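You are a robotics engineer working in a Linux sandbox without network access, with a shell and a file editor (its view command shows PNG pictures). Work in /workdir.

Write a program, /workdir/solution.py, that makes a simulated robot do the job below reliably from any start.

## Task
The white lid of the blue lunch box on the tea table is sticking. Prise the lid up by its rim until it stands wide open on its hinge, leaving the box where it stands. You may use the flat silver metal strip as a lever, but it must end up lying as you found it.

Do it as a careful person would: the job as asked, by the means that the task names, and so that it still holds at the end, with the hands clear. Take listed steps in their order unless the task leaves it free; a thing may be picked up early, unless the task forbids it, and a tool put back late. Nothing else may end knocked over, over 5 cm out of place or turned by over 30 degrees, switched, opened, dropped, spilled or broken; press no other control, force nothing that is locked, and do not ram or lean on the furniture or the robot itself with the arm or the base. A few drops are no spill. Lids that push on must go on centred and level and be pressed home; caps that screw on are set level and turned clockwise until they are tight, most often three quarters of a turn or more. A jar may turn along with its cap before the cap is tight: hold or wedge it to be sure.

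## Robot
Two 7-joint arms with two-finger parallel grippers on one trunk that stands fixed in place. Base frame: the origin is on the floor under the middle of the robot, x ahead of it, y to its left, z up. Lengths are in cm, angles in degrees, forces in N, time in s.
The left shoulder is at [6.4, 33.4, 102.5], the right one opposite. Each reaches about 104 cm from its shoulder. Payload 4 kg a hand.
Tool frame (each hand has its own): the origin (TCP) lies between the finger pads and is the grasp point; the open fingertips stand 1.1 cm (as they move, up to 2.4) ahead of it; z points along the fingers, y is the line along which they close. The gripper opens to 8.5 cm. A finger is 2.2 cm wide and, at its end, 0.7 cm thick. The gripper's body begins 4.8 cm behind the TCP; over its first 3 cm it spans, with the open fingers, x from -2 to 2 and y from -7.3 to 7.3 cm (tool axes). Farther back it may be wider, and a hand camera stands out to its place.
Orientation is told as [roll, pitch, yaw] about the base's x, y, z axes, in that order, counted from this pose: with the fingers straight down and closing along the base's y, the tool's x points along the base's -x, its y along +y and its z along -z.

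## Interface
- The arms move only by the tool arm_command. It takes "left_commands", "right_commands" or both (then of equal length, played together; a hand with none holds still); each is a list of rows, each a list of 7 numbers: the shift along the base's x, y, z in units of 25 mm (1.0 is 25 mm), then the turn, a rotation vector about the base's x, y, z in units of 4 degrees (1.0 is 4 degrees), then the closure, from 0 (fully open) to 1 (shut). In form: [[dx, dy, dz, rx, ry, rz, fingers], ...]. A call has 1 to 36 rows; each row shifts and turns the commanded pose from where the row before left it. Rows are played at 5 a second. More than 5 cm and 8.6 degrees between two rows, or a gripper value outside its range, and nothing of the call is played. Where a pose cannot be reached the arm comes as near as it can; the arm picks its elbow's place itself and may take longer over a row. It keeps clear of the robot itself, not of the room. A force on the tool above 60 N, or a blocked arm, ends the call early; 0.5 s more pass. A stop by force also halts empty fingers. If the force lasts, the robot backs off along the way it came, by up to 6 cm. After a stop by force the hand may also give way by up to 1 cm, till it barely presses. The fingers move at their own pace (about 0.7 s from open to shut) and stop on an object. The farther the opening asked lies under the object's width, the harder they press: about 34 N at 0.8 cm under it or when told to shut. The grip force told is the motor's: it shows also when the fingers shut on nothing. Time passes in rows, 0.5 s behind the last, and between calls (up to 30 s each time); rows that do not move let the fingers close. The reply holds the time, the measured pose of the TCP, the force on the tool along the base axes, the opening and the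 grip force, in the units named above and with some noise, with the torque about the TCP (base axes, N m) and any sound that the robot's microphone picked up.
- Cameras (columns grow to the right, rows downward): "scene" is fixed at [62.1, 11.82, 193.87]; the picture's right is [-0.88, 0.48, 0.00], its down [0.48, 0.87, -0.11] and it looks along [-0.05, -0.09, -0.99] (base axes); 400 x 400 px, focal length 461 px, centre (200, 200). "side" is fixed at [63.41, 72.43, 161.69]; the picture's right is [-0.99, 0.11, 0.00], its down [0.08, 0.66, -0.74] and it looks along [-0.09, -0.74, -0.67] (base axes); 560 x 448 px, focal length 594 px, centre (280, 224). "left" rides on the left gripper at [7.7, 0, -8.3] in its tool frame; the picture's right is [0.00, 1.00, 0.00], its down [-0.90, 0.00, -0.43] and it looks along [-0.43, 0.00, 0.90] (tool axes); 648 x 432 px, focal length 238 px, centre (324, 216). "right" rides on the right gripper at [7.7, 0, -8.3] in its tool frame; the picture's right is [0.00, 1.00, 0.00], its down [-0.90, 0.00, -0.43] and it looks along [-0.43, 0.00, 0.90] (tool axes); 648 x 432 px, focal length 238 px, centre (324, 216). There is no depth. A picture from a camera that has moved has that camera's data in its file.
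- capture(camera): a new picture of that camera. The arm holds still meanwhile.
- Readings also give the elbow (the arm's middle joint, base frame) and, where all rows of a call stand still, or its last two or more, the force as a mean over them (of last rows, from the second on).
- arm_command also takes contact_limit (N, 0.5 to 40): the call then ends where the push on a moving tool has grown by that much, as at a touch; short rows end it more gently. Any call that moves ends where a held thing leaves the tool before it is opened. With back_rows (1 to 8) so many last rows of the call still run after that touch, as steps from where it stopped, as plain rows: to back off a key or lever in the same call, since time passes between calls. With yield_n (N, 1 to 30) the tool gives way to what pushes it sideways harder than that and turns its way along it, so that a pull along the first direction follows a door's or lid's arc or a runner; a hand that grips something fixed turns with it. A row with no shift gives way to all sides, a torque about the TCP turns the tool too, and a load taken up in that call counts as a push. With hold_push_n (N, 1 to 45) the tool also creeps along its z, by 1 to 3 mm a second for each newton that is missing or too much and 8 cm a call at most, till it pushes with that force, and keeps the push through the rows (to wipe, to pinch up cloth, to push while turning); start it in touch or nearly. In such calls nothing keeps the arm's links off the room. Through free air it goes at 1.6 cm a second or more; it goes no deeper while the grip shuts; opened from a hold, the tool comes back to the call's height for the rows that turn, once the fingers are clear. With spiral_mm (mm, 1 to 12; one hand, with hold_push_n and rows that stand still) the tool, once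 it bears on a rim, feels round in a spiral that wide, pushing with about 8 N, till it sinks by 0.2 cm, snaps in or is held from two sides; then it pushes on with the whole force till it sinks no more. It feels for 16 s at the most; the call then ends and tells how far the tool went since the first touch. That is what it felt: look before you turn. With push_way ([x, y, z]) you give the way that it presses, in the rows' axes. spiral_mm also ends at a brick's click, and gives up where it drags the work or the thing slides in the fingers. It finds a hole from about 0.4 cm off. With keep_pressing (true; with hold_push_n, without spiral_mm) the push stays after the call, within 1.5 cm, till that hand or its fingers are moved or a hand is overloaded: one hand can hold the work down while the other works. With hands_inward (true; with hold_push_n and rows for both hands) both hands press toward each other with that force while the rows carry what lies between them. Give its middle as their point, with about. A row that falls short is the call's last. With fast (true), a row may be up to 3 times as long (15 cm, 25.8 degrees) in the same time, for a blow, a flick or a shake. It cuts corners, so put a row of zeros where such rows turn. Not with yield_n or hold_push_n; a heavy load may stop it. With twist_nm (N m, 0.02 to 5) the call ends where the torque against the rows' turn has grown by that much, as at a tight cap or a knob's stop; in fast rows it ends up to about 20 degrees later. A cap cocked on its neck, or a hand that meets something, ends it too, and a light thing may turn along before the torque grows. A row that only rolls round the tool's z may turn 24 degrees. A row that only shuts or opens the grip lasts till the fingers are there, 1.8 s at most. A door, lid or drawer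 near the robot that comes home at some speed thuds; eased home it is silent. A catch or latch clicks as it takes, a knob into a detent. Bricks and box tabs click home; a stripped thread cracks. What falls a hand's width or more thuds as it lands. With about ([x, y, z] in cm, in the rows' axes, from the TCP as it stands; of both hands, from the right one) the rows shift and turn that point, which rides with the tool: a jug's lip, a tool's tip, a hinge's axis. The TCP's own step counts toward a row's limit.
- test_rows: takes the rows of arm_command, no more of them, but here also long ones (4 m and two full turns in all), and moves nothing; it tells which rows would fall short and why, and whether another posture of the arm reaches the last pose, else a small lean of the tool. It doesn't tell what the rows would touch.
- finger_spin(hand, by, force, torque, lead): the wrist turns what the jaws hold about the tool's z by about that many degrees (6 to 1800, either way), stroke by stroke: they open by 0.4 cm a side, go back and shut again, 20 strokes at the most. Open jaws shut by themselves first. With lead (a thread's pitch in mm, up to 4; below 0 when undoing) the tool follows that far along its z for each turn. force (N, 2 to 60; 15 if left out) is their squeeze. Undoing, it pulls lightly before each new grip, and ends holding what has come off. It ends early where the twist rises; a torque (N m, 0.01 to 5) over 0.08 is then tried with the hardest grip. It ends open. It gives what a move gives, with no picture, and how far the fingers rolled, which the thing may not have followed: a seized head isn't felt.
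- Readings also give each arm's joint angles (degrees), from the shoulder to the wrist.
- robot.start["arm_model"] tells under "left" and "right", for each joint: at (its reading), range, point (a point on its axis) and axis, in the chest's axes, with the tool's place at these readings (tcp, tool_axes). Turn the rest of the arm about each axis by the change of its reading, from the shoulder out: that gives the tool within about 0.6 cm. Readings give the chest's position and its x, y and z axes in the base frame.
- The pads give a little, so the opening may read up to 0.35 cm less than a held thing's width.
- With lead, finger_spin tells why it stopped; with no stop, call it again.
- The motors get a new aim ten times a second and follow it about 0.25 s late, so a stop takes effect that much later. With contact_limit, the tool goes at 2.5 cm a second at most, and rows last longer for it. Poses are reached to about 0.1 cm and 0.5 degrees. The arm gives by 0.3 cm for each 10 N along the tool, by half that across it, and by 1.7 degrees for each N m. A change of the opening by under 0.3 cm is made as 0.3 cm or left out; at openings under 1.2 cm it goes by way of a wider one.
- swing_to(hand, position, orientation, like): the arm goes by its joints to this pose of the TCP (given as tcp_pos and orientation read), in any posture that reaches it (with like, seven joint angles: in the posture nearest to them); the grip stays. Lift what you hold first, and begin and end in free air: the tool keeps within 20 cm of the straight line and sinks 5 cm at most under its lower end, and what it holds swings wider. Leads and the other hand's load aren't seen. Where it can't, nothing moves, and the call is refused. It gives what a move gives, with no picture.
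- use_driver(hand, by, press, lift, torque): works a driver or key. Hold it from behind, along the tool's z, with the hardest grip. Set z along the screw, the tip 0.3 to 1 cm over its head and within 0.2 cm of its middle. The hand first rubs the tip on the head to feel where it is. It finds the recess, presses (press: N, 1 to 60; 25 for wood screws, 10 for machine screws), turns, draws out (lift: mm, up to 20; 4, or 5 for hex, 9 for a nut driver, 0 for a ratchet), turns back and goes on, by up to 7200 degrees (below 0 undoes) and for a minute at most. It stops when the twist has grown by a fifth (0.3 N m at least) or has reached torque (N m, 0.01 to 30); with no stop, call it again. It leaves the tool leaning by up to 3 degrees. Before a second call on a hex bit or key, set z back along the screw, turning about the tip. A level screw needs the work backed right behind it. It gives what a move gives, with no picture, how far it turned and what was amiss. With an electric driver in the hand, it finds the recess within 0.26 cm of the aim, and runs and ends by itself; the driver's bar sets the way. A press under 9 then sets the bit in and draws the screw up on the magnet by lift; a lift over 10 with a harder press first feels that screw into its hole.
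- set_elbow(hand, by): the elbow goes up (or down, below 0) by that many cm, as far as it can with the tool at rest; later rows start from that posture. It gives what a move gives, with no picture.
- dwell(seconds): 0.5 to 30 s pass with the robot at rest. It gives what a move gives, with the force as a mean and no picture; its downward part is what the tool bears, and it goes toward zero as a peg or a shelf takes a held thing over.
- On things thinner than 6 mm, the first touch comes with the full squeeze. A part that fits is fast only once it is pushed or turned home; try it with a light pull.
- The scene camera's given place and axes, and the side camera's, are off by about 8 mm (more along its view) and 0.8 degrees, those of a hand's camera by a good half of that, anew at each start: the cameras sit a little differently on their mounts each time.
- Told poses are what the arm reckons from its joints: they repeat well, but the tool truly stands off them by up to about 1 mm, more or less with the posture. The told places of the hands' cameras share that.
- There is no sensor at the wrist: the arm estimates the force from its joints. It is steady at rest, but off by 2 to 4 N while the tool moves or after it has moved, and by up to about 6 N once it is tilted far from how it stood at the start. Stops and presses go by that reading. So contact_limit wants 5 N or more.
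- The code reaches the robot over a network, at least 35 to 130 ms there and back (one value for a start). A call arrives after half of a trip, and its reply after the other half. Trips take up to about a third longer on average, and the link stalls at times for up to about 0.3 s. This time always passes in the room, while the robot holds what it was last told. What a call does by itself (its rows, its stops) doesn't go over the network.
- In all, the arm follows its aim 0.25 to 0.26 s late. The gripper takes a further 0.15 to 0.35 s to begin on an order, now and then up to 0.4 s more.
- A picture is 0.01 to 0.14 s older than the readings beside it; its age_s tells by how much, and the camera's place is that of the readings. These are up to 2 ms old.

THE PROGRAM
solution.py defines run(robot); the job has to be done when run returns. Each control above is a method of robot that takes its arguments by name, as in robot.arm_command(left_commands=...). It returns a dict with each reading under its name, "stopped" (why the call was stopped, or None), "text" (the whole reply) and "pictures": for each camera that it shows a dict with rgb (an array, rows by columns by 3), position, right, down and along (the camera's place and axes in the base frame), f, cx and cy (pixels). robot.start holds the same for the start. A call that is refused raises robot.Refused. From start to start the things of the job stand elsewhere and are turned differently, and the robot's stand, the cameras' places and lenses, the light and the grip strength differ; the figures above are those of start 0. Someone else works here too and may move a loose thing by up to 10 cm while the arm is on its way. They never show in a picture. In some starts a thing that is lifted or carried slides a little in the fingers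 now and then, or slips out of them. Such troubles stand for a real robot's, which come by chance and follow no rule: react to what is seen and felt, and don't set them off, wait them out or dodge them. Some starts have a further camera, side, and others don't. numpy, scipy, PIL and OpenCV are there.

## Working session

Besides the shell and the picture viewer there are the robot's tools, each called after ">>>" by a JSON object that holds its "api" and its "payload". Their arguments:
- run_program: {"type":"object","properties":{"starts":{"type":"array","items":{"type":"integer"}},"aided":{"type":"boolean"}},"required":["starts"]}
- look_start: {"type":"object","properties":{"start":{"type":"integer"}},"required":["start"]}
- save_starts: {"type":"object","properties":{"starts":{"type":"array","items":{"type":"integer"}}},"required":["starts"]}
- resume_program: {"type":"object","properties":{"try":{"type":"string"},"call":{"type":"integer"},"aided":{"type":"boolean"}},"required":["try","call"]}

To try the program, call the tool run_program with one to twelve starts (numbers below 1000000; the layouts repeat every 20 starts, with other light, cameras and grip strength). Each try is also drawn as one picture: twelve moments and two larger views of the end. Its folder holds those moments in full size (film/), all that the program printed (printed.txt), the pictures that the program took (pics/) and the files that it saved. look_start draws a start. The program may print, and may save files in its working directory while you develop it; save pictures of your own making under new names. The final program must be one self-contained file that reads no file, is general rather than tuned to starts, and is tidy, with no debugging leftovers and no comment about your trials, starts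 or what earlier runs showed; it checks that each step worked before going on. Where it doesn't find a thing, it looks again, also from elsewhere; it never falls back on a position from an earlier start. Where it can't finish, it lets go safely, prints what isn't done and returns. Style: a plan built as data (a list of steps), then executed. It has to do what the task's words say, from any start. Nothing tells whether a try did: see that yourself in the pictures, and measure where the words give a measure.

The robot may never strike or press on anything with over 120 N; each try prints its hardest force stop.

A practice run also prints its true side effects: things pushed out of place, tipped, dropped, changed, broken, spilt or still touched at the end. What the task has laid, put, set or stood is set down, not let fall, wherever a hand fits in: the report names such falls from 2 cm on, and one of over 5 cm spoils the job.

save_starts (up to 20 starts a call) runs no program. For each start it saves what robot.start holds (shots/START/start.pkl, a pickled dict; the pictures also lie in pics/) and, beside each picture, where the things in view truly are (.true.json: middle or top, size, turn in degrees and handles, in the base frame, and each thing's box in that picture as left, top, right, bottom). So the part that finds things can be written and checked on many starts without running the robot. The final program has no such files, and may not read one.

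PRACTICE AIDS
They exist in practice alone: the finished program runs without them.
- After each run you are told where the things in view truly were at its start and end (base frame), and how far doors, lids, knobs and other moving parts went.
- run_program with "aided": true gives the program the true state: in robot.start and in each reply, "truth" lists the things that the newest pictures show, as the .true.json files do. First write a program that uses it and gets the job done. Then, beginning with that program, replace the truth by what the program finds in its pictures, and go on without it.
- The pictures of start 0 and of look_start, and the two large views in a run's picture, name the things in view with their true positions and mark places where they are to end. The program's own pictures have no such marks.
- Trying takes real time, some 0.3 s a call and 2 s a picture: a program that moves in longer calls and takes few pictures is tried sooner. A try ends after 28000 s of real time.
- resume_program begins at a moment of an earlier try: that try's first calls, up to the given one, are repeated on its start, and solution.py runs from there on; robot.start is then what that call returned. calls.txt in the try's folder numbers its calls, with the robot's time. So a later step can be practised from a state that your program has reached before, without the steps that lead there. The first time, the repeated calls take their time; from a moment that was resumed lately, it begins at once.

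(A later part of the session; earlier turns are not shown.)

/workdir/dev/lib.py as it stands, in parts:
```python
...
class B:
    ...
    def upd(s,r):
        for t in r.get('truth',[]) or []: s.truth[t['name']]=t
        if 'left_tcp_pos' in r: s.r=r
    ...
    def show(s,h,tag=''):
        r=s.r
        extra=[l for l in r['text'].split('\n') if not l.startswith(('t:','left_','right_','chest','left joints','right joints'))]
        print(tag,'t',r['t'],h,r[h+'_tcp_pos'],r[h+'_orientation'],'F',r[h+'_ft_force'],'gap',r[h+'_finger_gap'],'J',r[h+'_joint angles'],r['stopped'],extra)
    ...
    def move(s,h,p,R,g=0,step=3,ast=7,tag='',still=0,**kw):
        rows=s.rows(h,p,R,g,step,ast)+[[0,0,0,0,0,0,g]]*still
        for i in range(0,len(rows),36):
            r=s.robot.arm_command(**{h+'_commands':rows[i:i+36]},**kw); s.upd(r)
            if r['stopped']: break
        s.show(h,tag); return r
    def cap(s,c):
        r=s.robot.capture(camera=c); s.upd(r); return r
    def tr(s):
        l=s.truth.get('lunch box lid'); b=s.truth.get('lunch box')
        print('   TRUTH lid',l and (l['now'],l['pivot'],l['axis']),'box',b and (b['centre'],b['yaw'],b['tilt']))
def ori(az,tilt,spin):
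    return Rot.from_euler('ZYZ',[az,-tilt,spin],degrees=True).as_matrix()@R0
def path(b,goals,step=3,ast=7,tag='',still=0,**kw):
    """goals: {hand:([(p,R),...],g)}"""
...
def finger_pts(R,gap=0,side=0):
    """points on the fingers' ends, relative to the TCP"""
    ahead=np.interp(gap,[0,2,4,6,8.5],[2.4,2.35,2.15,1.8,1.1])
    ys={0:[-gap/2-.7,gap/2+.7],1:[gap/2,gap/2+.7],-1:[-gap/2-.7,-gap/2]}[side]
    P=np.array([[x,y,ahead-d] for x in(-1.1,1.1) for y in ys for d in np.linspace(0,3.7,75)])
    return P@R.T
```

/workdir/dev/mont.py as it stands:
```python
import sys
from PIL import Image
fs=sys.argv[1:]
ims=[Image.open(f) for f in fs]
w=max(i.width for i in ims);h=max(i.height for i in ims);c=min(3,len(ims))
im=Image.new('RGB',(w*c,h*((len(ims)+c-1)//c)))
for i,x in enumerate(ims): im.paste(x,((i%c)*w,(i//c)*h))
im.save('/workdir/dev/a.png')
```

>>> {"api": "run_program", "payload": {"starts": [0], "aided": true}}

```text
start 0: the program ran to its end; ended at 48 s after 42 calls; force stops 0; side effects: lunch box lid is still touched; picture: runs/008_start0/film.png
truly, at the start (base frame, cm): lunch box lid middle [68.8, 6.0, 93.2], turned to -0.0 degrees (shut 0.0, open 120.0); short track offcut middle [84.9, 15.3, 88.6], turned 84.0 degrees; microwave door middle [62.6, -36.4, 102.1], turned to 0.0 degrees (shut 0.0, open 100.0)
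truly, at the end (base frame, cm): lunch box lid middle [69.7, 7.7, 93.1], turned to -0.0 degrees (shut 0.0, open 120.0); short track offcut middle [84.9, 15.3, 88.6], turned 84.0 degrees; lunch box middle [69.8, 7.7, 90.4], turned -91.0 degrees; vacuum flask middle [95.7, -9.3, 100.6], turned 0.0 degrees; flask cup middle [95.7, -9.3, 111.2], turned 0.0 degrees; kettle switch middle [61.1, 46.3, 91.8], turned to 0.0 degrees (shut 0.0, open 14.0); microwave plug middle [102.0, -11.0, 94.5], turned -90.0 degrees; microwave cord middle [96.8, -18.7, 89.3]; kettle middle [70.8, 48.7, 99.4], turned -90.0 degrees; microwave door middle [62.6, -36.4, 102.1], turned to 0.0 degrees (shut 0.0, open 100.0); kettle base middle [70.8, 51.8, 89.1], turned -90.0 degrees; microwave turntable middle [79.1, -37.2, 92.8], turned to 0.0 degrees (shut 0.0, open 90.0); kettle lid middle [70.9, 51.5, 109.5], turned to -0.0 degrees (shut 0.0, open 82.0); mug middle [81.8, -30.0, 119.7], turned 0.0 degrees; kettle base cord middle [91.5, 51.8, 88.6]
truly, parts that move: lunch box lid turns from 0 (shut) to 120 (open) degrees: -0 at the start, -0 to -0 on the way, -0 at the end; microwave door turns from 0 (shut) to 100 (open) degrees: 0 at the start, 0 to 0 on the way, 0 at the end; kettle switch turns from 0 (shut) to 14 (open) degrees: 0 at the start, 0 to 0 on the way, 0 at the end; kettle lid turns from 0 (shut) to 82 (open) degrees: -0 at the start, -0 to -0 on the way, -0 at the end; microwave turntable turns from 0 (shut) to 90 (open) degrees: 0 at the start, 0 to 0 on the way, 0 at the end
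-6.3, -17.0, 17.8] gap 0.0 J [27.8, 44.1, 0.9, 61.8, -1.8, 51.4, 94.7] None []
 t 39.2 left [68.96, 13.37, 95.75] [-22.2, 1.9, 59.4] F [-9.1, 11.2, 45.0] gap 0.0 J [20.8, 38.0, 13.6, 73.9, -22.5, 50.2, 120.4] None []
   TRUTH lid (-0.0, [75.9, 7.3, 92.8], [0.0, 1.0, 0.0]) box ([69.5, 7.3, 90.4], -90.0, 0)
 t 40.6 right [69.21, 0.33, 95.66] [22.7, -0.9, -59.1] F [-7.3, -18.8, 18.0] gap 0.0 J [27.9, 44.3, 1.0, 61.4, -1.6, 51.7, 94.5] None []
 t 40.6 left [69.06, 13.44, 95.73] [-22.4, 1.9, 59.3] F [-7.1, 12.2, 44.3] gap 0.0 J [20.5, 38.0, 13.4, 73.9, -22.7, 50.1, 120.8] None []
   TRUTH lid (-0.0, [76.0, 7.4, 92.8], [0.0, 1.0, 0.0]) box ([69.6, 7.4, 90.4], -90.0, 0)
 t 42.0 right [69.24, 0.38, 95.66] [22.6, -1.0, -59.1] F [-7.6, -21.8, 17.6] gap 0.0 J [28.0, 44.4, 1.1, 61.0, -1.5, 52.0, 94.4] None []
 t 42.0 left [69.12, 13.46, 95.74] [-22.5, 1.9, 59.2] F [-6.1, 12.9, 44.0] gap 0.0 J [20.4, 38.0, 13.3, 73.9, -22.8, 50.0, 121.0] None []
   TRUTH lid (-0.0, [76.0, 7.4, 92.8], [0.01, 1.0, 0.0]) box ([69.6, 7.4, 90.4], -90.0, 0)
 t 43.4 right [69.34, 0.5, 95.69] [22.6, -1.0, -59.1] F [-7.4, -23.1, 18.1] gap 0.0 J [28.1, 44.7, 1.1, 60.5, -1.5, 52.3, 94.3] None []
 t 43.4 left [69.28, 13.6, 95.74] [-22.7, 2.0, 59.2] F [-3.6, 12.8, 42.4] gap 0.0 J [20.0, 38.1, 13.1, 73.9, -22.9, 49.8, 121.3] None []
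   TRUTH lid (-0.0, [76.1, 7.5, 92.8], [0.01, 1.0, 0.0]) box ([69.7, 7.6, 90.4], -91.0, 0)
 t 44.8 right [69.39, 0.65, 95.69] [22.7, -1.0, -59.0] F [-7.7, -25.6, 18.2] gap 0.0 J [28.1, 44.8, 1.0, 60.4, -1.5, 52.3, 94.3] None []
 t 44.8 left [69.32, 13.64, 95.74] [-22.9, 2.1, 59.1] F [-2.7, 13.4, 42.9] gap 0.0 J [19.8, 38.0, 12.9, 74.1, -23.1, 49.5, 121.6] None []
   TRUTH lid (-0.0, [76.2, 7.5, 92.8], [0.01, 1.0, 0.0]) box ([69.8, 7.6, 90.4], -91.0, 0)
 t 46.2 right [69.43, 0.81, 95.67] [22.9, -0.8, -58.8] F [-7.4, -27.3, 18.3] gap 0.0 J [28.0, 44.8, 0.8, 60.3, -1.6, 52.1, 94.5] None []
 t 46.2 left [69.35, 13.69, 95.73] [-23.1, 2.3, 59.0] F [-2.4, 13.9, 42.6] gap 0.0 J [19.4, 38.0, 12.6, 74.2, -23.3, 49.4, 122.0] None []
   TRUTH lid (-0.0, [76.2, 7.6, 92.8], [0.01, 1.0, 0.0]) box ([69.8, 7.6, 90.4], -91.0, 0)
 t 47.6 right [69.46, 0.99, 95.66] [23.1, -0.7, -58.8] F [-7.5, -28.9, 18.7] gap 0.0 J [28.0, 44.9, 0.7, 60.2, -1.7, 51.9, 94.5] None []
 t 47.6 left [69.41, 13.75, 95.74] [-23.3, 2.4, 58.9] F [-2.7, 14.9, 43.3] gap 0.0 J [19.1, 37.9, 12.3, 74.3, -23.5, 49.2, 122.4] None []
   TRUTH lid (-0.0, [76.2, 7.6, 92.8], [0.02, 1.0, 0.0]) box ([69.8, 7.7, 90.4], -91.0, 0)
```

```bash
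cd /workdir; cat > dev/last.sh <<'E'
#!/bin/bash
ls -d /workdir/runs/* | sort | tail -1
E
chmod +x dev/last.sh; sed 's/J \[[^]]*\]//' $(dev/last.sh)/printed.txt | cut -c1-200
```

```text
 t 4.5 left [68.77, 13.07, 106.42] [-20.0, 0.3, 60.0] F [0.7, 0.9, 0.5] gap 0.0  None []
 t 4.5 right [68.69, -1.0, 106.52] [20.1, 0.1, -59.9] F [-2.7, 1.5, 2.8] gap 0.0  None []
 t 6.4 left [68.69, 12.95, 96.42] [-19.9, 0.2, 59.9] F [1.5, 1.5, -0.2] gap 0.0  None []
 t 6.4 right [68.72, -1.07, 96.38] [20.3, 0.2, -59.6] F [-3.0, -0.7, 0.9] gap 0.0  None []
 t 12.0 right [68.9, -0.93, 95.72] [21.1, -0.1, -60.1] F [-6.4, -1.4, 20.6] gap 0.0  None []
box slides
 t 13.3 right [68.93, -0.87, 95.71] [21.2, -0.2, -60.1] F [-5.0, -3.9, 18.9] gap 0.0  None []
   TRUTH lid (-0.0, [75.6, 6.2, 92.8], [0.0, 1.0, 0.0]) box ([69.2, 6.2, 90.4], -90.0, 0)
 t 14.7 right [69.03, -0.7, 95.7] [21.4, -0.1, -60.0] F [-5.5, -5.1, 18.7] gap 0.0  None []
   TRUTH lid (-0.0, [75.7, 6.4, 92.8], [0.0, 1.0, 0.0]) box ([69.3, 6.4, 90.4], -90.0, 0)
 t 16.1 right [69.1, -0.55, 95.71] [21.6, -0.1, -59.9] F [-5.2, -5.9, 17.8] gap 0.0  None []
   TRUTH lid (-0.0, [75.8, 6.6, 92.8], [0.0, 1.0, 0.0]) box ([69.4, 6.5, 90.4], -90.0, 0)
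 t 17.5 right [69.14, -0.38, 95.71] [21.7, 0.0, -59.8] F [-3.8, -7.3, 16.9] gap 0.0  None []
   TRUTH lid (-0.0, [75.8, 6.7, 92.8], [0.0, 1.0, 0.0]) box ([69.4, 6.7, 90.4], -90.0, 0)
 t 18.9 right [69.18, -0.17, 95.7] [21.8, 0.1, -59.7] F [-3.5, -9.7, 17.7] gap 0.0  None []
   TRUTH lid (-0.0, [75.8, 7.0, 92.8], [-0.01, 1.0, 0.0]) box ([69.4, 6.9, 90.4], -90.0, 0)
 t 20.3 right [69.23, 0.06, 95.7] [22.0, 0.2, -59.6] F [-2.8, -11.2, 17.9] gap 0.0  None []
   TRUTH lid (-0.0, [75.9, 7.2, 92.8], [-0.01, 1.0, 0.0]) box ([69.5, 7.1, 90.4], -90.0, 0)
 t 21.7 right [69.28, 0.24, 95.69] [22.1, 0.4, -59.4] F [-2.4, -12.2, 19.4] gap 0.0  None []
   TRUTH lid (-0.0, [75.9, 7.4, 92.8], [-0.01, 1.0, 0.0]) box ([69.5, 7.4, 90.4], -89.0, 0)
 t 23.1 right [69.3, 0.43, 95.71] [22.3, 0.5, -59.3] F [-2.4, -13.1, 19.9] gap 0.0  None []
   TRUTH lid (-0.0, [75.9, 7.6, 92.8], [-0.01, 1.0, 0.0]) box ([69.5, 7.6, 90.4], -89.0, 0)
 t 24.6 right [69.16, 0.25, 95.69] [22.3, 0.6, -59.2] F [2.4, -0.9, 16.7] gap 0.0  None []
 t 30.1 left [68.87, 13.37, 95.76] [-22.0, 1.8, 59.5] F [-11.2, 10.4, 44.7] gap 0.0  None []
 t 33.6 right [69.11, 0.24, 95.67] [23.2, -0.7, -59.2] F [1.7, -1.0, 15.2] gap 0.0  None []
finger slides
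 t 35.0 right [69.12, 0.24, 95.67] [23.1, -0.7, -59.2] F [-1.1, -5.2, 16.1] gap 0.0  None []
 t 35.0 left [68.9, 13.35, 95.76] [-22.1, 1.8, 59.5] F [-10.3, 9.9, 44.5] gap 0.0  None []
   TRUTH lid (-0.0, [75.8, 7.3, 92.8], [0.0, 1.0, 0.0]) box ([69.4, 7.3, 90.4], -90.0, 0)
 t 36.4 right [69.12, 0.24, 95.67] [23.1, -0.7, -59.1] F [-1.4, -8.2, 16.4] gap 0.0  None []
 t 36.4 left [68.91, 13.35, 95.76] [-22.1, 1.8, 59.5] F [-10.2, 10.1, 44.2] gap 0.0  None []
   TRUTH lid (-0.0, [75.9, 7.3, 92.8], [0.0, 1.0, 0.0]) box ([69.5, 7.3, 90.4], -90.0, 0)
 t 37.8 right [69.13, 0.25, 95.68] [23.0, -0.7, -59.1] F [-4.5, -12.6, 17.2] gap 0.0  None []
 t 37.8 left [68.92, 13.35, 95.75] [-22.1, 1.8, 59.5] F [-9.5, 10.1, 44.2] gap 0.0  None []
   TRUTH lid (-0.0, [75.9, 7.3, 92.8], [0.0, 1.0, 0.0]) box ([69.5, 7.3, 90.4], -90.0, 0)
 t 39.2 right [69.15, 0.27, 95.68] [22.9, -0.8, -59.1] F [-6.3, -17.0, 17.8] gap 0.0  None []
 t 39.2 left [68.96, 13.37, 95.75] [-22.2, 1.9, 59.4] F [-9.1, 11.2, 45.0] gap 0.0  None []
   TRUTH lid (-0.0, [75.9, 7.3, 92.8], [0.0, 1.0, 0.0]) box ([69.5, 7.3, 90.4], -90.0, 0)
 t 40.6 right [69.21, 0.33, 95.66] [22.7, -0.9, -59.1] F [-7.3, -18.8, 18.0] gap 0.0  None []
 t 40.6 left [69.06, 13.44, 95.73] [-22.4, 1.9, 59.3] F [-7.1, 12.2, 44.3] gap 0.0  None []
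   TRUTH lid (-0.0, [76.0, 7.4, 92.8], [0.0, 1.0, 0.0]) box ([69.6, 7.4, 90.4], -90.0, 0)
 t 42.0 right [69.24, 0.38, 95.66] [22.6, -1.0, -59.1] F [-7.6, -21.8, 17.6] gap 0.0  None []
 t 42.0 left [69.12, 13.46, 95.74] [-22.5, 1.9, 59.2] F [-6.1, 12.9, 44.0] gap 0.0  None []
   TRUTH lid (-0.0, [76.0, 7.4, 92.8], [0.01, 1.0, 0.0]) box ([69.6, 7.4, 90.4], -90.0, 0)
 t 43.4 right [69.34, 0.5, 95.69] [22.6, -1.0, -59.1] F [-7.4, -23.1, 18.1] gap 0.0  None []
 t 43.4 left [69.28, 13.6, 95.74] [-22.7, 2.0, 59.2] F [-3.6, 12.8, 42.4] gap 0.0  None []
   TRUTH lid (-0.0, [76.1, 7.5, 92.8], [0.01, 1.0, 0.0]) box ([69.7, 7.6, 90.4], -91.0, 0)
 t 44.8 right [69.39, 0.65, 95.69] [22.7, -1.0, -59.0] F [-7.7, -25.6, 18.2] gap 0.0  None []
 t 44.8 left [69.32, 13.64, 95.74] [-22.9, 2.1, 59.1] F [-2.7, 13.4, 42.9] gap 0.0  None []
   TRUTH lid (-0.0, [76.2, 7.5, 92.8], [0.01, 1.0, 0.0]) box ([69.8, 7.6, 90.4], -91.0, 0)
 t 46.2 right [69.43, 0.81, 95.67] [22.9, -0.8, -58.8] F [-7.4, -27.3, 18.3] gap 0.0  None []
 t 46.2 left [69.35, 13.69, 95.73] [-23.1, 2.3, 59.0] F [-2.4, 13.9, 42.6] gap 0.0  None []
   TRUTH lid (-0.0, [76.2, 7.6, 92.8], [0.01, 1.0, 0.0]) box ([69.8, 7.6, 90.4], -91.0, 0)
 t 47.6 right [69.46, 0.99, 95.66] [23.1, -0.7, -58.8] F [-7.5, -28.9, 18.7] gap 0.0  None []
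 t 47.6 left [69.41, 13.75, 95.74] [-23.3, 2.4, 58.9] F [-2.7, 14.9, 43.3] gap 0.0  None []
   TRUTH lid (-0.0, [76.2, 7.6, 92.8], [0.02, 1.0, 0.0]) box ([69.8, 7.7, 90.4], -91.0, 0)
```

```bash
cd /workdir; cat > dev/e6.py <<'E'
def run(robot):
    b=B(robot)
    lid=b.truth['lunch box lid']; pv=np.array(lid['pivot'])
    RL=ori(-25,58,180); RR=ori(45,50,180)
    gap=7.2
    corner=np.array([pv[0]-12.6,pv[1]-9.5,91.6]); dg=np.array([1,1,0])/2**.5
    ahead=1.45
    PR=corner+dg*gap/2-RR@np.array([1.1,0,ahead]); print(RR@np.array([1.1,0,ahead]))
    P=finger_pts(RL); k=P[P[:,0].argmax()]; print(k)
    PL=np.array([pv[0]-12.6-0.3,pv[1]-0.5,91.2])-k
    path(b,{'left':([([42,24,114],ori(0,15,90)),([46,22,110],ori(-20,40,179))],1),'right':([([42,-20,114],ori(0,15,-90)),([48,-16,112],ori(20,40,-179))],0)})
    path(b,{'left':([(PL+[-5,3,8],RL)],1),'right':([(PR-dg*5+[0,0,8],RR)],0)})
    path(b,{'left':([(PL+[-5,3,0],RL)],1),'right':([(PR-dg*5,RR)],0)})
    b.cap('right')
    b.move('right',PR,RR,0,step=1,still=2)
    b.cap('right');b.tr()
    def cmd(h,rows,**kw):
        r=robot.arm_command(**{h+'_commands':rows},**kw); b.upd(r); b.show(h); return r
    Z=[0,0,0,0,0,0,1]
    r=cmd('right',[Z]*6); print(r['right_grip_force'])
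    b.cap('right');b.cap('left');b.tr()
    cmd('right',[[0,0,-0.3/2.5,0,0,0,1]]+[Z]*3)
    b.move('left',PL,RL,1,step=1,still=3)
    b.cap('right');b.cap('left');b.cap('side');b.tr()
    for i in range(12):
        cmd('left',[[0,0,0.25/2.5,0,0,0,1]]+[Z]*3); b.show('right'); b.cap('right'); b.tr()
    b.cap('left');b.cap('side')
E
cat dev/lib.py dev/e6.py > solution.py
```

```text
(no output)
```

>>> {"api": "run_program", "payload": {"starts": [0], "aided": true}}

```text
start 0: the program ran to its end; ended at 37 s after 40 calls; force stops 0; side effects: none; picture: runs/009_start0/film.png
truly, at the start (base frame, cm): lunch box lid middle [68.8, 6.0, 93.2], turned to -0.0 degrees (shut 0.0, open 120.0); short track offcut middle [84.9, 15.3, 88.6], turned 84.0 degrees; microwave door middle [62.6, -36.4, 102.1], turned to 0.0 degrees (shut 0.0, open 100.0)
truly, at the end (base frame, cm): lunch box lid middle [71.4, 9.5, 93.2], turned to -0.0 degrees (shut 0.0, open 120.0); short track offcut middle [84.9, 15.3, 88.6], turned 84.0 degrees; lunch box middle [71.6, 9.5, 90.4], turned -87.0 degrees; vacuum flask middle [95.7, -9.3, 100.6], turned 0.0 degrees; microwave door middle [62.6, -36.4, 102.1], turned to 0.0 degrees (shut 0.0, open 100.0); microwave cord middle [96.8, -18.7, 89.3]; flask cup middle [95.7, -9.3, 111.2], turned 0.0 degrees; microwave plug middle [102.0, -11.0, 94.5], turned -90.0 degrees; kettle switch middle [61.1, 46.3, 91.8], turned to 0.0 degrees (shut 0.0, open 14.0); mug middle [81.8, -30.0, 119.7], turned 0.0 degrees; kettle middle [70.8, 48.7, 99.4], turned -90.0 degrees
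truly, parts that move: lunch box lid turns from 0 (shut) to 120 (open) degrees: -0 at the start, -0 to -0 on the way, -0 at the end; microwave door turns from 0 (shut) to 100 (open) degrees: 0 at the start, 0 to 0 on the way, 0 at the end; kettle switch turns from 0 (shut) to 14 (open) degrees: 0 at the start, 0 to 0 on the way, 0 at the end; kettle lid turns from 0 (shut) to 82 (open) degrees: -0 at the start, -0 to -0 on the way, -0 at the end; microwave turntable turns from 0 (shut) to 90 (open) degrees: 0 at the start, 0 to 0 on the way, 0 at the end
0, 38.5, -38.9, 125.1, -27.1, -42.4, 37.3] None []
 t 28.5 right [64.08, -2.2, 91.4] [-0.1, 49.8, -134.8] F [-1.0, 2.7, 1.3] gap 0.0 J [-10.0, 45.3, -44.4, 105.7, -33.6, -8.8, 68.7] None []
   TRUTH lid (-0.0, [78.0, 9.8, 92.8], [-0.05, 1.0, 0.0]) box ([71.6, 9.5, 90.4], -87.0, 0)
 t 29.9 left [59.85, 5.91, 93.18] [-0.2, 58.1, 154.9] F [0.5, -1.3, -3.2] gap 0.0 J [0.0, 38.2, -38.9, 125.0, -27.3, -42.0, 37.3] None []
 t 29.9 right [64.08, -2.2, 91.4] [-0.1, 49.8, -134.8] F [-1.0, 2.7, 1.3] gap 0.0 J [-10.0, 45.3, -44.4, 105.7, -33.6, -8.8, 68.7] None []
   TRUTH lid (-0.0, [78.0, 9.8, 92.8], [-0.05, 1.0, 0.0]) box ([71.6, 9.5, 90.4], -87.0, 0)
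 t 31.4 left [59.86, 6.02, 93.52] [-0.2, 58.1, 154.9] F [-0.3, -1.3, -4.3] gap 0.0 J [-0.2, 37.6, -38.9, 124.9, -27.5, -41.3, 37.4] None []
 t 31.4 right [64.08, -2.2, 91.4] [-0.1, 49.9, -134.8] F [-1.1, 2.7, 1.3] gap 0.0 J [-10.0, 45.3, -44.4, 105.7, -33.6, -8.8, 68.7] None []
   TRUTH lid (-0.0, [78.0, 9.8, 92.8], [-0.05, 1.0, 0.0]) box ([71.6, 9.5, 90.4], -87.0, 0)
 t 32.8 left [59.89, 6.0, 93.7] [-0.2, 58.1, 154.9] F [-1.4, -0.3, -4.2] gap 0.0 J [-0.2, 37.2, -38.9, 124.8, -27.7, -40.9, 37.5] None []
 t 32.8 right [64.08, -2.2, 91.4] [-0.1, 49.9, -134.8] F [-1.1, 2.6, 1.3] gap 0.0 J [-10.0, 45.3, -44.4, 105.7, -33.6, -8.8, 68.7] None []
   TRUTH lid (-0.0, [78.0, 9.8, 92.8], [-0.05, 1.0, 0.0]) box ([71.6, 9.5, 90.4], -87.0, 0)
 t 34.2 left [59.93, 5.94, 93.97] [-0.2, 58.1, 154.9] F [0.4, -2.1, -3.7] gap 0.0 J [-0.2, 36.8, -38.8, 124.6, -28.0, -40.4, 37.6] None []
 t 34.2 right [64.08, -2.2, 91.4] [-0.1, 49.9, -134.8] F [-1.0, 2.7, 1.3] gap 0.0 J [-10.0, 45.3, -44.4, 105.7, -33.6, -8.8, 68.7] None []
   TRUTH lid (-0.0, [78.0, 9.8, 92.8], [-0.05, 1.0, 0.0]) box ([71.6, 9.5, 90.4], -87.0, 0)
 t 35.6 left [59.92, 5.94, 94.26] [-0.2, 58.1, 154.9] F [0.0, -1.7, -3.7] gap 0.0 J [-0.2, 36.3, -38.8, 124.4, -28.3, -39.8, 37.7] None []
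 t 35.6 right [64.08, -2.2, 91.4] [-0.1, 49.8, -134.8] F [-1.0, 2.7, 1.3] gap 0.0 J [-10.0, 45.3, -44.4, 105.7, -33.6, -8.8, 68.7] None []
   TRUTH lid (-0.0, [78.0, 9.8, 92.8], [-0.05, 1.0, 0.0]) box ([71.6, 9.5, 90.4], -87.0, 0)
 t 37.0 left [59.9, 5.94, 94.48] [-0.2, 58.1, 154.9] F [0.2, -1.4, -3.1] gap 0.0 J [-0.2, 35.9, -38.8, 124.4, -28.6, -39.4, 37.8] None []
 t 37.0 right [64.08, -2.2, 91.4] [-0.1, 49.9, -134.8] F [-1.1, 2.7, 1.2] gap 0.0 J [-10.0, 45.3, -44.4, 105.7, -33.6, -8.8, 68.7] None []
   TRUTH lid (-0.0, [78.0, 9.8, 92.8], [-0.05, 1.0, 0.0]) box ([71.6, 9.5, 90.4], -87.0, 0)
```

```bash
cd /workdir; sed 's/J \[[^]]*\]//' $(dev/last.sh)/printed.txt | cut -c1-200 | head -42; cd $(dev/last.sh)/pics; python ../../../dev/mont.py $(ls *_left.png | tail -1) $(ls *_side.png | tail -1) $(ls *_right.png | sed -n '2p;3p;4p;17p')
```

```text
[ 1.2854005   1.2854005  -0.08939315]
[ 2.66875196 -0.47209493 -0.33895333]
 t 5.6 left [45.93, 21.99, 110.12] [-0.4, 39.9, 158.9] F [0.2, -0.1, -1.0] gap 0.0  None []
 t 5.6 right [48.1, -16.06, 112.0] [0.5, 40.1, -158.9] F [-1.1, 1.7, 2.2] gap 8.52  None []
 t 9.3 left [54.72, 8.85, 99.53] [-0.3, 58.0, 154.7] F [-0.4, -1.5, -2.3] gap 0.0  None []
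 t 9.3 right [60.45, -5.75, 99.77] [0.6, 50.0, -134.7] F [-0.5, 1.5, 1.0] gap 8.52  None []
 t 10.6 left [54.86, 9.06, 91.54] [-0.2, 58.2, 154.8] F [0.1, -1.0, -2.9] gap 0.0  None []
 t 10.6 right [60.54, -5.86, 91.65] [-0.2, 49.9, -135.3] F [-1.4, 1.5, 2.9] gap 8.52  None []
 t 12.8 right [64.09, -2.24, 91.76] [-0.2, 49.8, -134.8] F [-2.1, 2.1, 2.6] gap 8.52  None []
   TRUTH lid (-0.0, [75.4, 6.0, 92.8], [0.0, 1.0, 0.0]) box ([69.0, 6.0, 90.4], -90.0, 0)
 t 16.2 right [64.09, -2.2, 91.72] [-0.1, 49.9, -134.8] F [-1.2, 1.9, 1.8] gap 0.0  None []
26.5
   TRUTH lid (-0.0, [78.0, 9.8, 92.8], [-0.05, 1.0, 0.0]) box ([71.6, 9.5, 90.4], -87.0, 0)
 t 17.6 right [64.08, -2.2, 91.4] [-0.1, 49.8, -134.8] F [-1.1, 2.6, 1.3] gap 0.0  None []
 t 20.0 left [59.9, 5.93, 91.51] [-0.2, 58.1, 154.9] F [-1.8, 0.3, -2.3] gap 0.0  None []
   TRUTH lid (-0.0, [78.0, 9.8, 92.8], [-0.05, 1.0, 0.0]) box ([71.6, 9.5, 90.4], -87.0, 0)
 t 21.5 left [59.91, 5.92, 91.72] [-0.2, 58.1, 154.9] F [0.1, -0.1, -3.1] gap 0.0  None []
 t 21.5 right [64.08, -2.2, 91.4] [-0.1, 49.9, -134.8] F [-1.0, 2.7, 1.2] gap 0.0  None []
   TRUTH lid (-0.0, [78.0, 9.8, 92.8], [-0.05, 1.0, 0.0]) box ([71.6, 9.5, 90.4], -87.0, 0)
 t 22.9 left [59.87, 5.93, 92.02] [-0.2, 58.1, 154.9] F [0.2, -0.1, -3.2] gap 0.0  None []
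 t 22.9 right [64.08, -2.2, 91.4] [-0.1, 49.9, -134.8] F [-1.1, 2.7, 1.2] gap 0.0  None []
   TRUTH lid (-0.0, [78.0, 9.8, 92.8], [-0.05, 1.0, 0.0]) box ([71.6, 9.5, 90.4], -87.0, 0)
 t 24.3 left [59.87, 5.92, 92.24] [-0.2, 58.1, 154.9] F [-0.3, -0.8, -3.7] gap 0.0  None []
 t 24.3 right [64.08, -2.2, 91.4] [-0.1, 49.9, -134.8] F [-1.1, 2.7, 1.3] gap 0.0  None []
   TRUTH lid (-0.0, [78.0, 9.8, 92.8], [-0.05, 1.0, 0.0]) box ([71.6, 9.5, 90.4], -87.0, 0)
 t 25.7 left [59.85, 5.94, 92.5] [-0.2, 58.1, 154.9] F [-0.4, -1.1, -3.7] gap 0.0  None []
 t 25.7 right [64.08, -2.2, 91.4] [-0.1, 49.8, -134.8] F [-1.1, 2.7, 1.3] gap 0.0  None []
   TRUTH lid (-0.0, [78.0, 9.8, 92.8], [-0.05, 1.0, 0.0]) box ([71.6, 9.5, 90.4], -87.0, 0)
 t 27.1 left [59.86, 5.94, 92.71] [-0.2, 58.1, 154.9] F [0.4, -0.4, -3.6] gap 0.0  None []
 t 27.1 right [64.08, -2.2, 91.4] [-0.1, 49.9, -134.8] F [-1.1, 2.6, 1.3] gap 0.0  None []
   TRUTH lid (-0.0, [78.0, 9.8, 92.8], [-0.05, 1.0, 0.0]) box ([71.6, 9.5, 90.4], -87.0, 0)
 t 28.5 left [59.83, 5.91, 92.99] [-0.2, 58.1, 154.9] F [-0.1, -2.3, -4.3] gap 0.0  None []
 t 28.5 right [64.08, -2.2, 91.4] [-0.1, 49.8, -134.8] F [-1.0, 2.7, 1.3] gap 0.0  None []
   TRUTH lid (-0.0, [78.0, 9.8, 92.8], [-0.05, 1.0, 0.0]) box ([71.6, 9.5, 90.4], -87.0, 0)
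 t 29.9 left [59.85, 5.91, 93.18] [-0.2, 58.1, 154.9] F [0.5, -1.3, -3.2] gap 0.0  None []
 t 29.9 right [64.08, -2.2, 91.4] [-0.1, 49.8, -134.8] F [-1.0, 2.7, 1.3] gap 0.0  None []
   TRUTH lid (-0.0, [78.0, 9.8, 92.8], [-0.05, 1.0, 0.0]) box ([71.6, 9.5, 90.4], -87.0, 0)
 t 31.4 left [59.86, 6.02, 93.52] [-0.2, 58.1, 154.9] F [-0.3, -1.3, -4.3] gap 0.0  None []
 t 31.4 right [64.08, -2.2, 91.4] [-0.1, 49.9, -134.8] F [-1.1, 2.7, 1.3] gap 0.0  None []
   TRUTH lid (-0.0, [78.0, 9.8, 92.8], [-0.05, 1.0, 0.0]) box ([71.6, 9.5, 90.4], -87.0, 0)
 t 32.8 left [59.89, 6.0, 93.7] [-0.2, 58.1, 154.9] F [-1.4, -0.3, -4.2] gap 0.0  None []
 t 32.8 right [64.08, -2.2, 91.4] [-0.1, 49.9, -134.8] F [-1.1, 2.6, 1.3] gap 0.0  None []
```

View /workdir/dev/a.png

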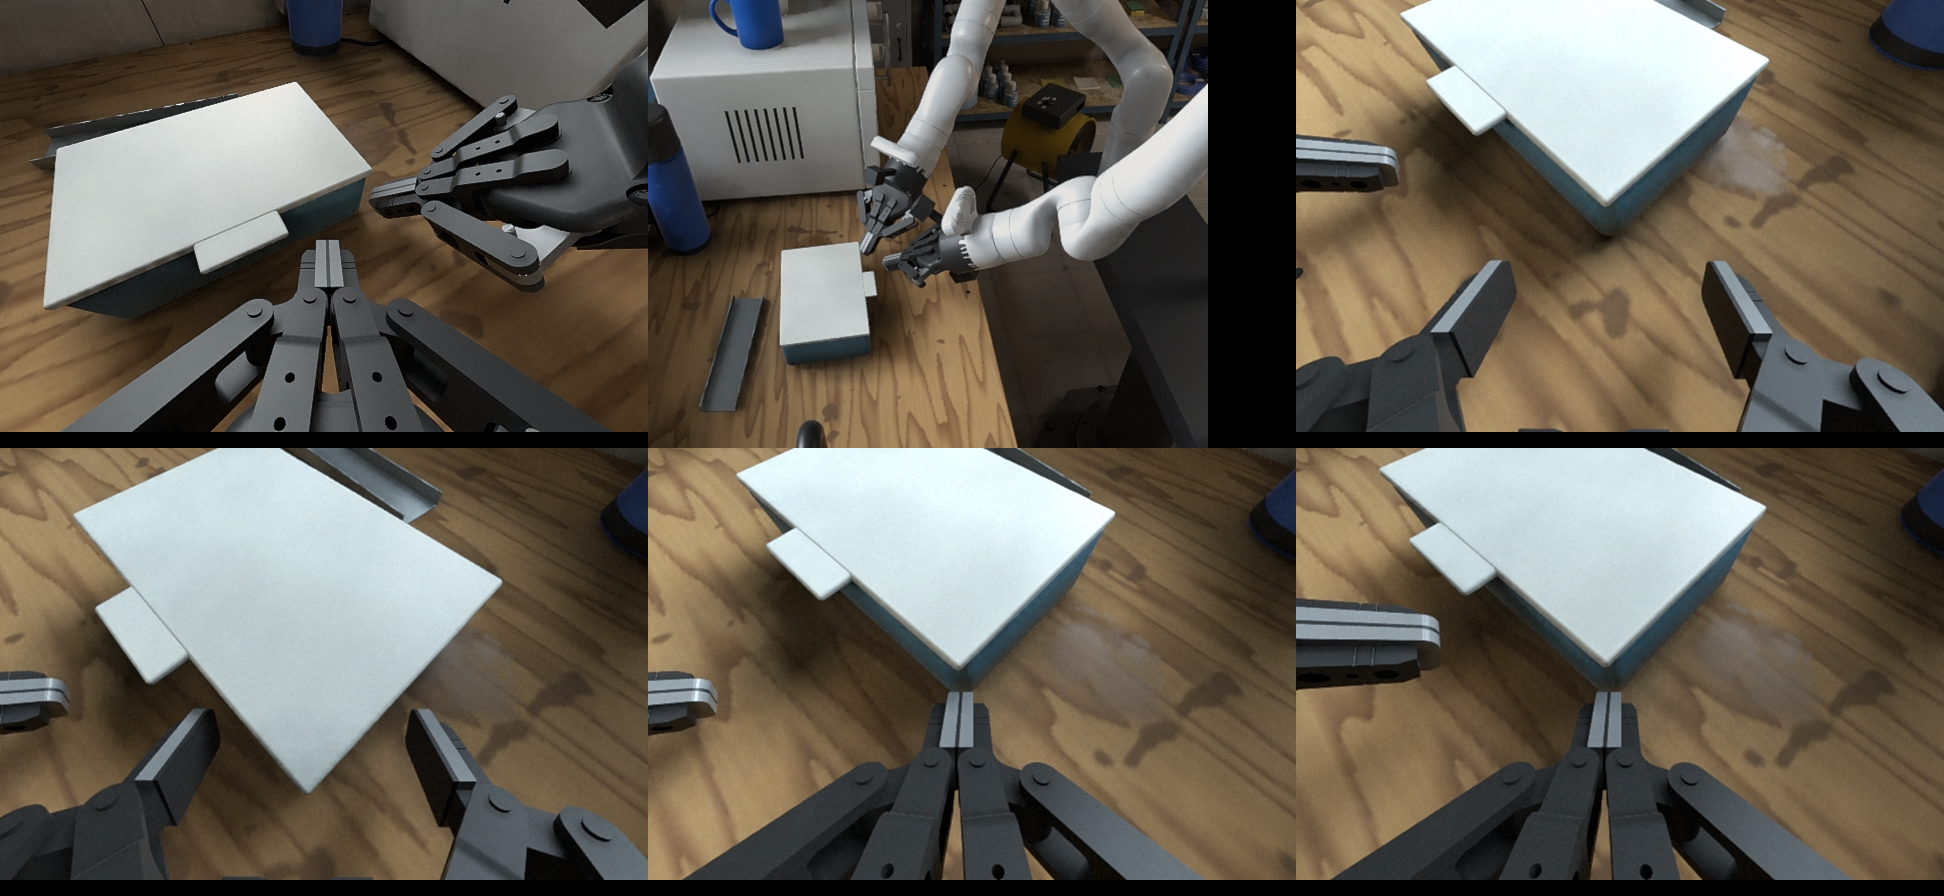

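```bash
cd /workdir; cat > dev/e7.py <<'E'
def run(robot):
    b=B(robot)
    lid=b.truth['lunch box lid']; pv=np.array(lid['pivot'])
    RL=ori(-40,25,90); RR=ori(45,50,180)
    gap=8.2
    corner=np.array([pv[0]-12.6,pv[1]-9.5,91.6]); dg=np.array([1,1,0])/2**.5
    ahead=1.2
    PR=corner+dg*gap/2-RR@np.array([1.1,0,ahead]); print(RR@np.array([1.1,0,ahead]))
    P=finger_pts(RL); k=P[P[:,2].argmin()]
    PL=np.array([pv[0]-4,pv[1]+2,94])-k
    path(b,{'left':([([42,24,114],ori(0,15,45)),([46,22,110],ori(-20,20,90))],1),'right':([([42,-20,114],ori(0,15,-90)),([48,-16,112],ori(20,40,-179))],0)})
    path(b,{'left':([(PL+[0,0,8],RL)],1),'right':([(PR-dg*5+[0,0,8],RR)],0)})
    path(b,{'left':([(PL,RL)],1),'right':([(PR-dg*5,RR)],0)})
    def cmd(h,rows,**kw):
        r=robot.arm_command(**{h+'_commands':rows},**kw); b.upd(r); b.show(h,str(r[h+'_grip_force'])); return r
    Z=[0,0,0,0,0,0,1]
    cmd('left',[Z]*25,hold_push_n=30,push_way=[0,0,-1],keep_pressing=True)
    b.cap('right');b.tr()
    b.move('right',PR,RR,0,step=1,still=2)
    b.cap('right');b.tr()
    for gp in (8.0,7.6,7.2,6.8,6.4):
        g=1-gp/8.5
        r=cmd('right',[[0,0,0,0,0,0,g]]*5); b.show('left')
        b.cap('right');b.tr()
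    for i in range(5):
        cmd('left',[[0,0,0.3/2.5,0,0,0,1]]+[Z]*3); b.show('right',str(b.r['right_grip_force'])); b.cap('right'); b.tr()
    b.cap('left');b.cap('side')
E
cat dev/lib.py dev/e7.py > solution.py
```

```text
(no output)
```

>>> {"api": "run_program", "payload": {"starts": [0], "aided": true}}

```text
start 0: the program ran to its end; ended at 34 s after 29 calls; force stops 0; side effects: lunch box is still touched; lunch box lid is still touched; picture: runs/010_start0/film.png
truly, at the start (base frame, cm): lunch box lid middle [68.8, 6.0, 93.2], turned to -0.0 degrees (shut 0.0, open 120.0); short track offcut middle [84.9, 15.3, 88.6], turned 84.0 degrees; microwave door middle [62.6, -36.4, 102.1], turned to 0.0 degrees (shut 0.0, open 100.0)
truly, at the end (base frame, cm): lunch box lid middle [69.6, 6.4, 93.1], turned to -0.0 degrees (shut 0.0, open 120.0); short track offcut middle [84.9, 15.3, 88.6], turned 84.0 degrees; lunch box middle [69.7, 6.4, 90.4], turned -90.0 degrees; vacuum flask middle [95.7, -9.3, 100.6], turned 0.0 degrees; flask cup middle [95.7, -9.3, 111.2], turned 0.0 degrees; microwave plug middle [102.0, -11.0, 94.5], turned -90.0 degrees; microwave door middle [62.6, -36.4, 102.1], turned to 0.0 degrees (shut 0.0, open 100.0); microwave cord middle [96.8, -18.7, 89.3]; kettle switch middle [61.1, 46.3, 91.8], turned to 0.0 degrees (shut 0.0, open 14.0); kettle middle [70.8, 48.7, 99.4], turned -90.0 degrees; mug middle [81.8, -30.0, 119.7], turned 0.0 degrees; kettle base middle [70.8, 51.8, 89.1], turned -90.0 degrees
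truly, parts that move: lunch box lid turns from 0 (shut) to 120 (open) degrees: -0 at the start, -0 to -0 on the way, -0 at the end; microwave door turns from 0 (shut) to 100 (open) degrees: 0 at the start, 0 to 0 on the way, 0 at the end; kettle switch turns from 0 (shut) to 14 (open) degrees: 0 at the start, 0 to 0 on the way, 0 at the end; kettle lid turns from 0 (shut) to 82 (open) degrees: -0 at the start, -0 to -0 on the way, -0 at the end; microwave turntable turns from 0 (shut) to 90 (open) degrees: 0 at the start, 0 to 0 on the way, 0 at the end
 77.8] None []
 t 25.2 left [72.37, 9.19, 95.66] [-27.4, -0.8, 50.1] F [-1.1, 1.5, 29.0] gap 0.0 J [20.3, 41.4, 10.3, 69.2, -24.6, 46.8, 129.4] None []
   TRUTH lid (-0.0, [76.1, 6.1, 92.8], [0.01, 1.0, 0.0]) box ([69.7, 6.2, 90.4], -90.0, 0)
17.2 t 26.8 right [64.48, -2.22, 91.48] [0.2, 50.3, -135.6] F [-6.6, -6.2, 5.2] gap 6.68 J [-11.2, 47.0, -47.5, 105.6, -42.0, -11.8, 77.8] None []
 t 26.8 left [72.38, 9.2, 95.66] [-27.4, -0.8, 50.1] F [-0.6, 1.7, 28.7] gap 0.0 J [20.3, 41.4, 10.3, 69.2, -24.6, 46.8, 129.4] None []
   TRUTH lid (-0.0, [76.2, 6.1, 92.8], [0.01, 1.0, 0.0]) box ([69.8, 6.2, 90.4], -90.0, 0)
18.3 t 28.2 left [72.4, 9.21, 95.67] [-27.2, -0.9, 50.1] F [0.9, 1.7, 25.7] gap 0.0 J [20.4, 41.5, 10.4, 69.0, -24.4, 47.1, 129.2] None []
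17.2 t 28.2 right [64.49, -2.21, 91.48] [0.2, 50.3, -135.6] F [-6.5, -6.1, 5.3] gap 6.68 J [-11.2, 47.0, -47.5, 105.6, -42.0, -11.8, 77.8] None []
   TRUTH lid (-0.0, [76.2, 6.2, 92.8], [0.01, 1.0, 0.0]) box ([69.8, 6.2, 90.4], -90.0, 0)
17.7 t 29.6 left [72.4, 9.22, 95.68] [-27.2, -0.9, 50.2] F [4.4, 0.4, 22.2] gap 0.0 J [20.4, 41.5, 10.4, 69.0, -24.3, 47.1, 129.0] None []
17.4 t 29.6 right [64.5, -2.2, 91.48] [0.2, 50.3, -135.6] F [-6.6, -6.0, 5.3] gap 6.68 J [-11.2, 46.9, -47.5, 105.6, -41.9, -11.8, 77.8] None []
   TRUTH lid (-0.0, [76.2, 6.2, 92.8], [0.01, 1.0, 0.0]) box ([69.8, 6.2, 90.4], -90.0, 0)
18.2 t 31.0 left [72.44, 9.2, 95.71] [-26.9, -0.9, 50.3] F [4.1, 0.3, 19.4] gap 0.0 J [20.5, 41.6, 10.6, 68.6, -24.2, 47.6, 128.7] None []
17.3 t 31.0 right [64.5, -2.19, 91.48] [0.2, 50.3, -135.6] F [-6.5, -5.8, 5.4] gap 6.68 J [-11.2, 46.9, -47.5, 105.6, -41.9, -11.8, 77.8] None []
   TRUTH lid (-0.0, [76.2, 6.2, 92.8], [0.01, 1.0, 0.0]) box ([69.8, 6.2, 90.4], -90.0, 0)
17.7 t 32.4 left [72.44, 9.22, 95.72] [-26.7, -0.8, 50.3] F [5.3, 0.0, 16.3] gap 0.0 J [20.6, 41.7, 10.7, 68.4, -24.0, 47.9, 128.5] None []
17.6 t 32.4 right [64.51, -2.16, 91.48] [0.2, 50.3, -135.5] F [-6.6, -5.7, 5.4] gap 6.68 J [-11.2, 47.0, -47.5, 105.6, -41.9, -11.8, 77.8] None []
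   TRUTH lid (-0.0, [76.2, 6.2, 92.8], [0.01, 1.0, 0.0]) box ([69.8, 6.3, 90.4], -90.0, 0)
17.9 t 33.8 left [72.41, 9.34, 95.74] [-26.5, -0.8, 50.4] F [6.0, -0.3, 13.0] gap 0.0 J [20.6, 41.7, 10.8, 68.2, -23.8, 48.2, 128.2] None []
17.1 t 33.8 right [64.48, -2.1, 91.47] [0.2, 50.3, -135.4] F [-6.5, -5.1, 5.2] gap 6.68 J [-11.2, 47.0, -47.5, 105.5, -41.9, -11.7, 77.9] None []
   TRUTH lid (-0.0, [76.1, 6.3, 92.8], [0.0, 1.0, 0.0]) box ([69.7, 6.4, 90.4], -90.0, 0)
```

```bash
cd /workdir; sed 's/J \[[^]]*\]//' $(dev/last.sh)/printed.txt | cut -c1-200 | sed -n 8,32p
```

```text
17.4 t 14.8 left [71.96, 8.9, 95.68] [-27.1, -0.4, 49.9] F [-6.6, 2.3, 29.3] gap 0.0  None []
   TRUTH lid (-0.0, [75.7, 5.9, 92.8], [0.0, 1.0, 0.0]) box ([69.3, 5.9, 90.4], -90.0, 0)
 t 17.7 right [64.64, -1.7, 91.36] [-0.6, 50.0, -135.7] F [-2.1, 2.0, 2.6] gap 8.52  None []
   TRUTH lid (-0.0, [75.8, 5.9, 92.8], [0.0, 1.0, 0.0]) box ([69.4, 5.9, 90.4], -90.0, 0)
1.9 t 19.5 right [64.67, -1.84, 91.38] [-0.4, 50.1, -135.7] F [-1.5, -1.1, 2.8] gap 8.07  None []
 t 19.5 left [72.02, 8.9, 95.68] [-27.1, -0.5, 49.8] F [-5.3, 1.9, 29.0] gap 0.0  None []
   TRUTH lid (-0.0, [75.8, 5.9, 92.8], [0.0, 1.0, 0.0]) box ([69.4, 5.9, 90.4], -90.0, 0)
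2.2 t 21.4 right [64.65, -1.73, 91.39] [-0.3, 50.2, -135.6] F [-2.6, 1.2, 2.8] gap 8.31  stopped in row 5 (right hand): the held thing left the tool; the commanded pose is now the measured one ['stopp
 t 21.4 left [72.2, 9.04, 95.67] [-27.2, -0.6, 49.9] F [-4.7, 1.9, 29.4] gap 0.0  stopped in row 5 (right hand): the held thing left the tool; the commanded pose is now the measured one ['stopped in r
   TRUTH lid (-0.0, [75.9, 6.0, 92.8], [0.01, 1.0, 0.0]) box ([69.5, 6.0, 90.4], -91.0, 0)
0.1 t 23.2 right [64.63, -1.73, 91.41] [-0.1, 50.4, -135.6] F [-2.2, 2.9, 2.7] gap 8.16  stopped in row 5 (right hand): the held thing left the tool; the commanded pose is now the measured one ['stopp
 t 23.2 left [72.35, 9.19, 95.66] [-27.4, -0.8, 50.1] F [-2.1, 2.0, 29.8] gap 0.0  stopped in row 5 (right hand): the held thing left the tool; the commanded pose is now the measured one ['stopped in 
   TRUTH lid (-0.0, [76.1, 6.1, 92.8], [0.01, 1.0, 0.0]) box ([69.7, 6.2, 90.4], -90.0, 0)
17.2 t 25.2 right [64.59, -2.13, 91.45] [0.1, 50.4, -135.8] F [-4.7, -5.4, 5.1] gap 6.92  None []
 t 25.2 left [72.37, 9.19, 95.66] [-27.4, -0.8, 50.1] F [-1.1, 1.5, 29.0] gap 0.0  None []
   TRUTH lid (-0.0, [76.1, 6.1, 92.8], [0.01, 1.0, 0.0]) box ([69.7, 6.2, 90.4], -90.0, 0)
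17.2 t 26.8 right [64.48, -2.22, 91.48] [0.2, 50.3, -135.6] F [-6.6, -6.2, 5.2] gap 6.68  None []
 t 26.8 left [72.38, 9.2, 95.66] [-27.4, -0.8, 50.1] F [-0.6, 1.7, 28.7] gap 0.0  None []
   TRUTH lid (-0.0, [76.2, 6.1, 92.8], [0.01, 1.0, 0.0]) box ([69.8, 6.2, 90.4], -90.0, 0)
18.3 t 28.2 left [72.4, 9.21, 95.67] [-27.2, -0.9, 50.1] F [0.9, 1.7, 25.7] gap 0.0  None []
17.2 t 28.2 right [64.49, -2.21, 91.48] [0.2, 50.3, -135.6] F [-6.5, -6.1, 5.3] gap 6.68  None []
   TRUTH lid (-0.0, [76.2, 6.2, 92.8], [0.01, 1.0, 0.0]) box ([69.8, 6.2, 90.4], -90.0, 0)
17.7 t 29.6 left [72.4, 9.22, 95.68] [-27.2, -0.9, 50.2] F [4.4, 0.4, 22.2] gap 0.0  None []
17.4 t 29.6 right [64.5, -2.2, 91.48] [0.2, 50.3, -135.6] F [-6.6, -6.0, 5.3] gap 6.68  None []
   TRUTH lid (-0.0, [76.2, 6.2, 92.8], [0.01, 1.0, 0.0]) box ([69.8, 6.2, 90.4], -90.0, 0)
```

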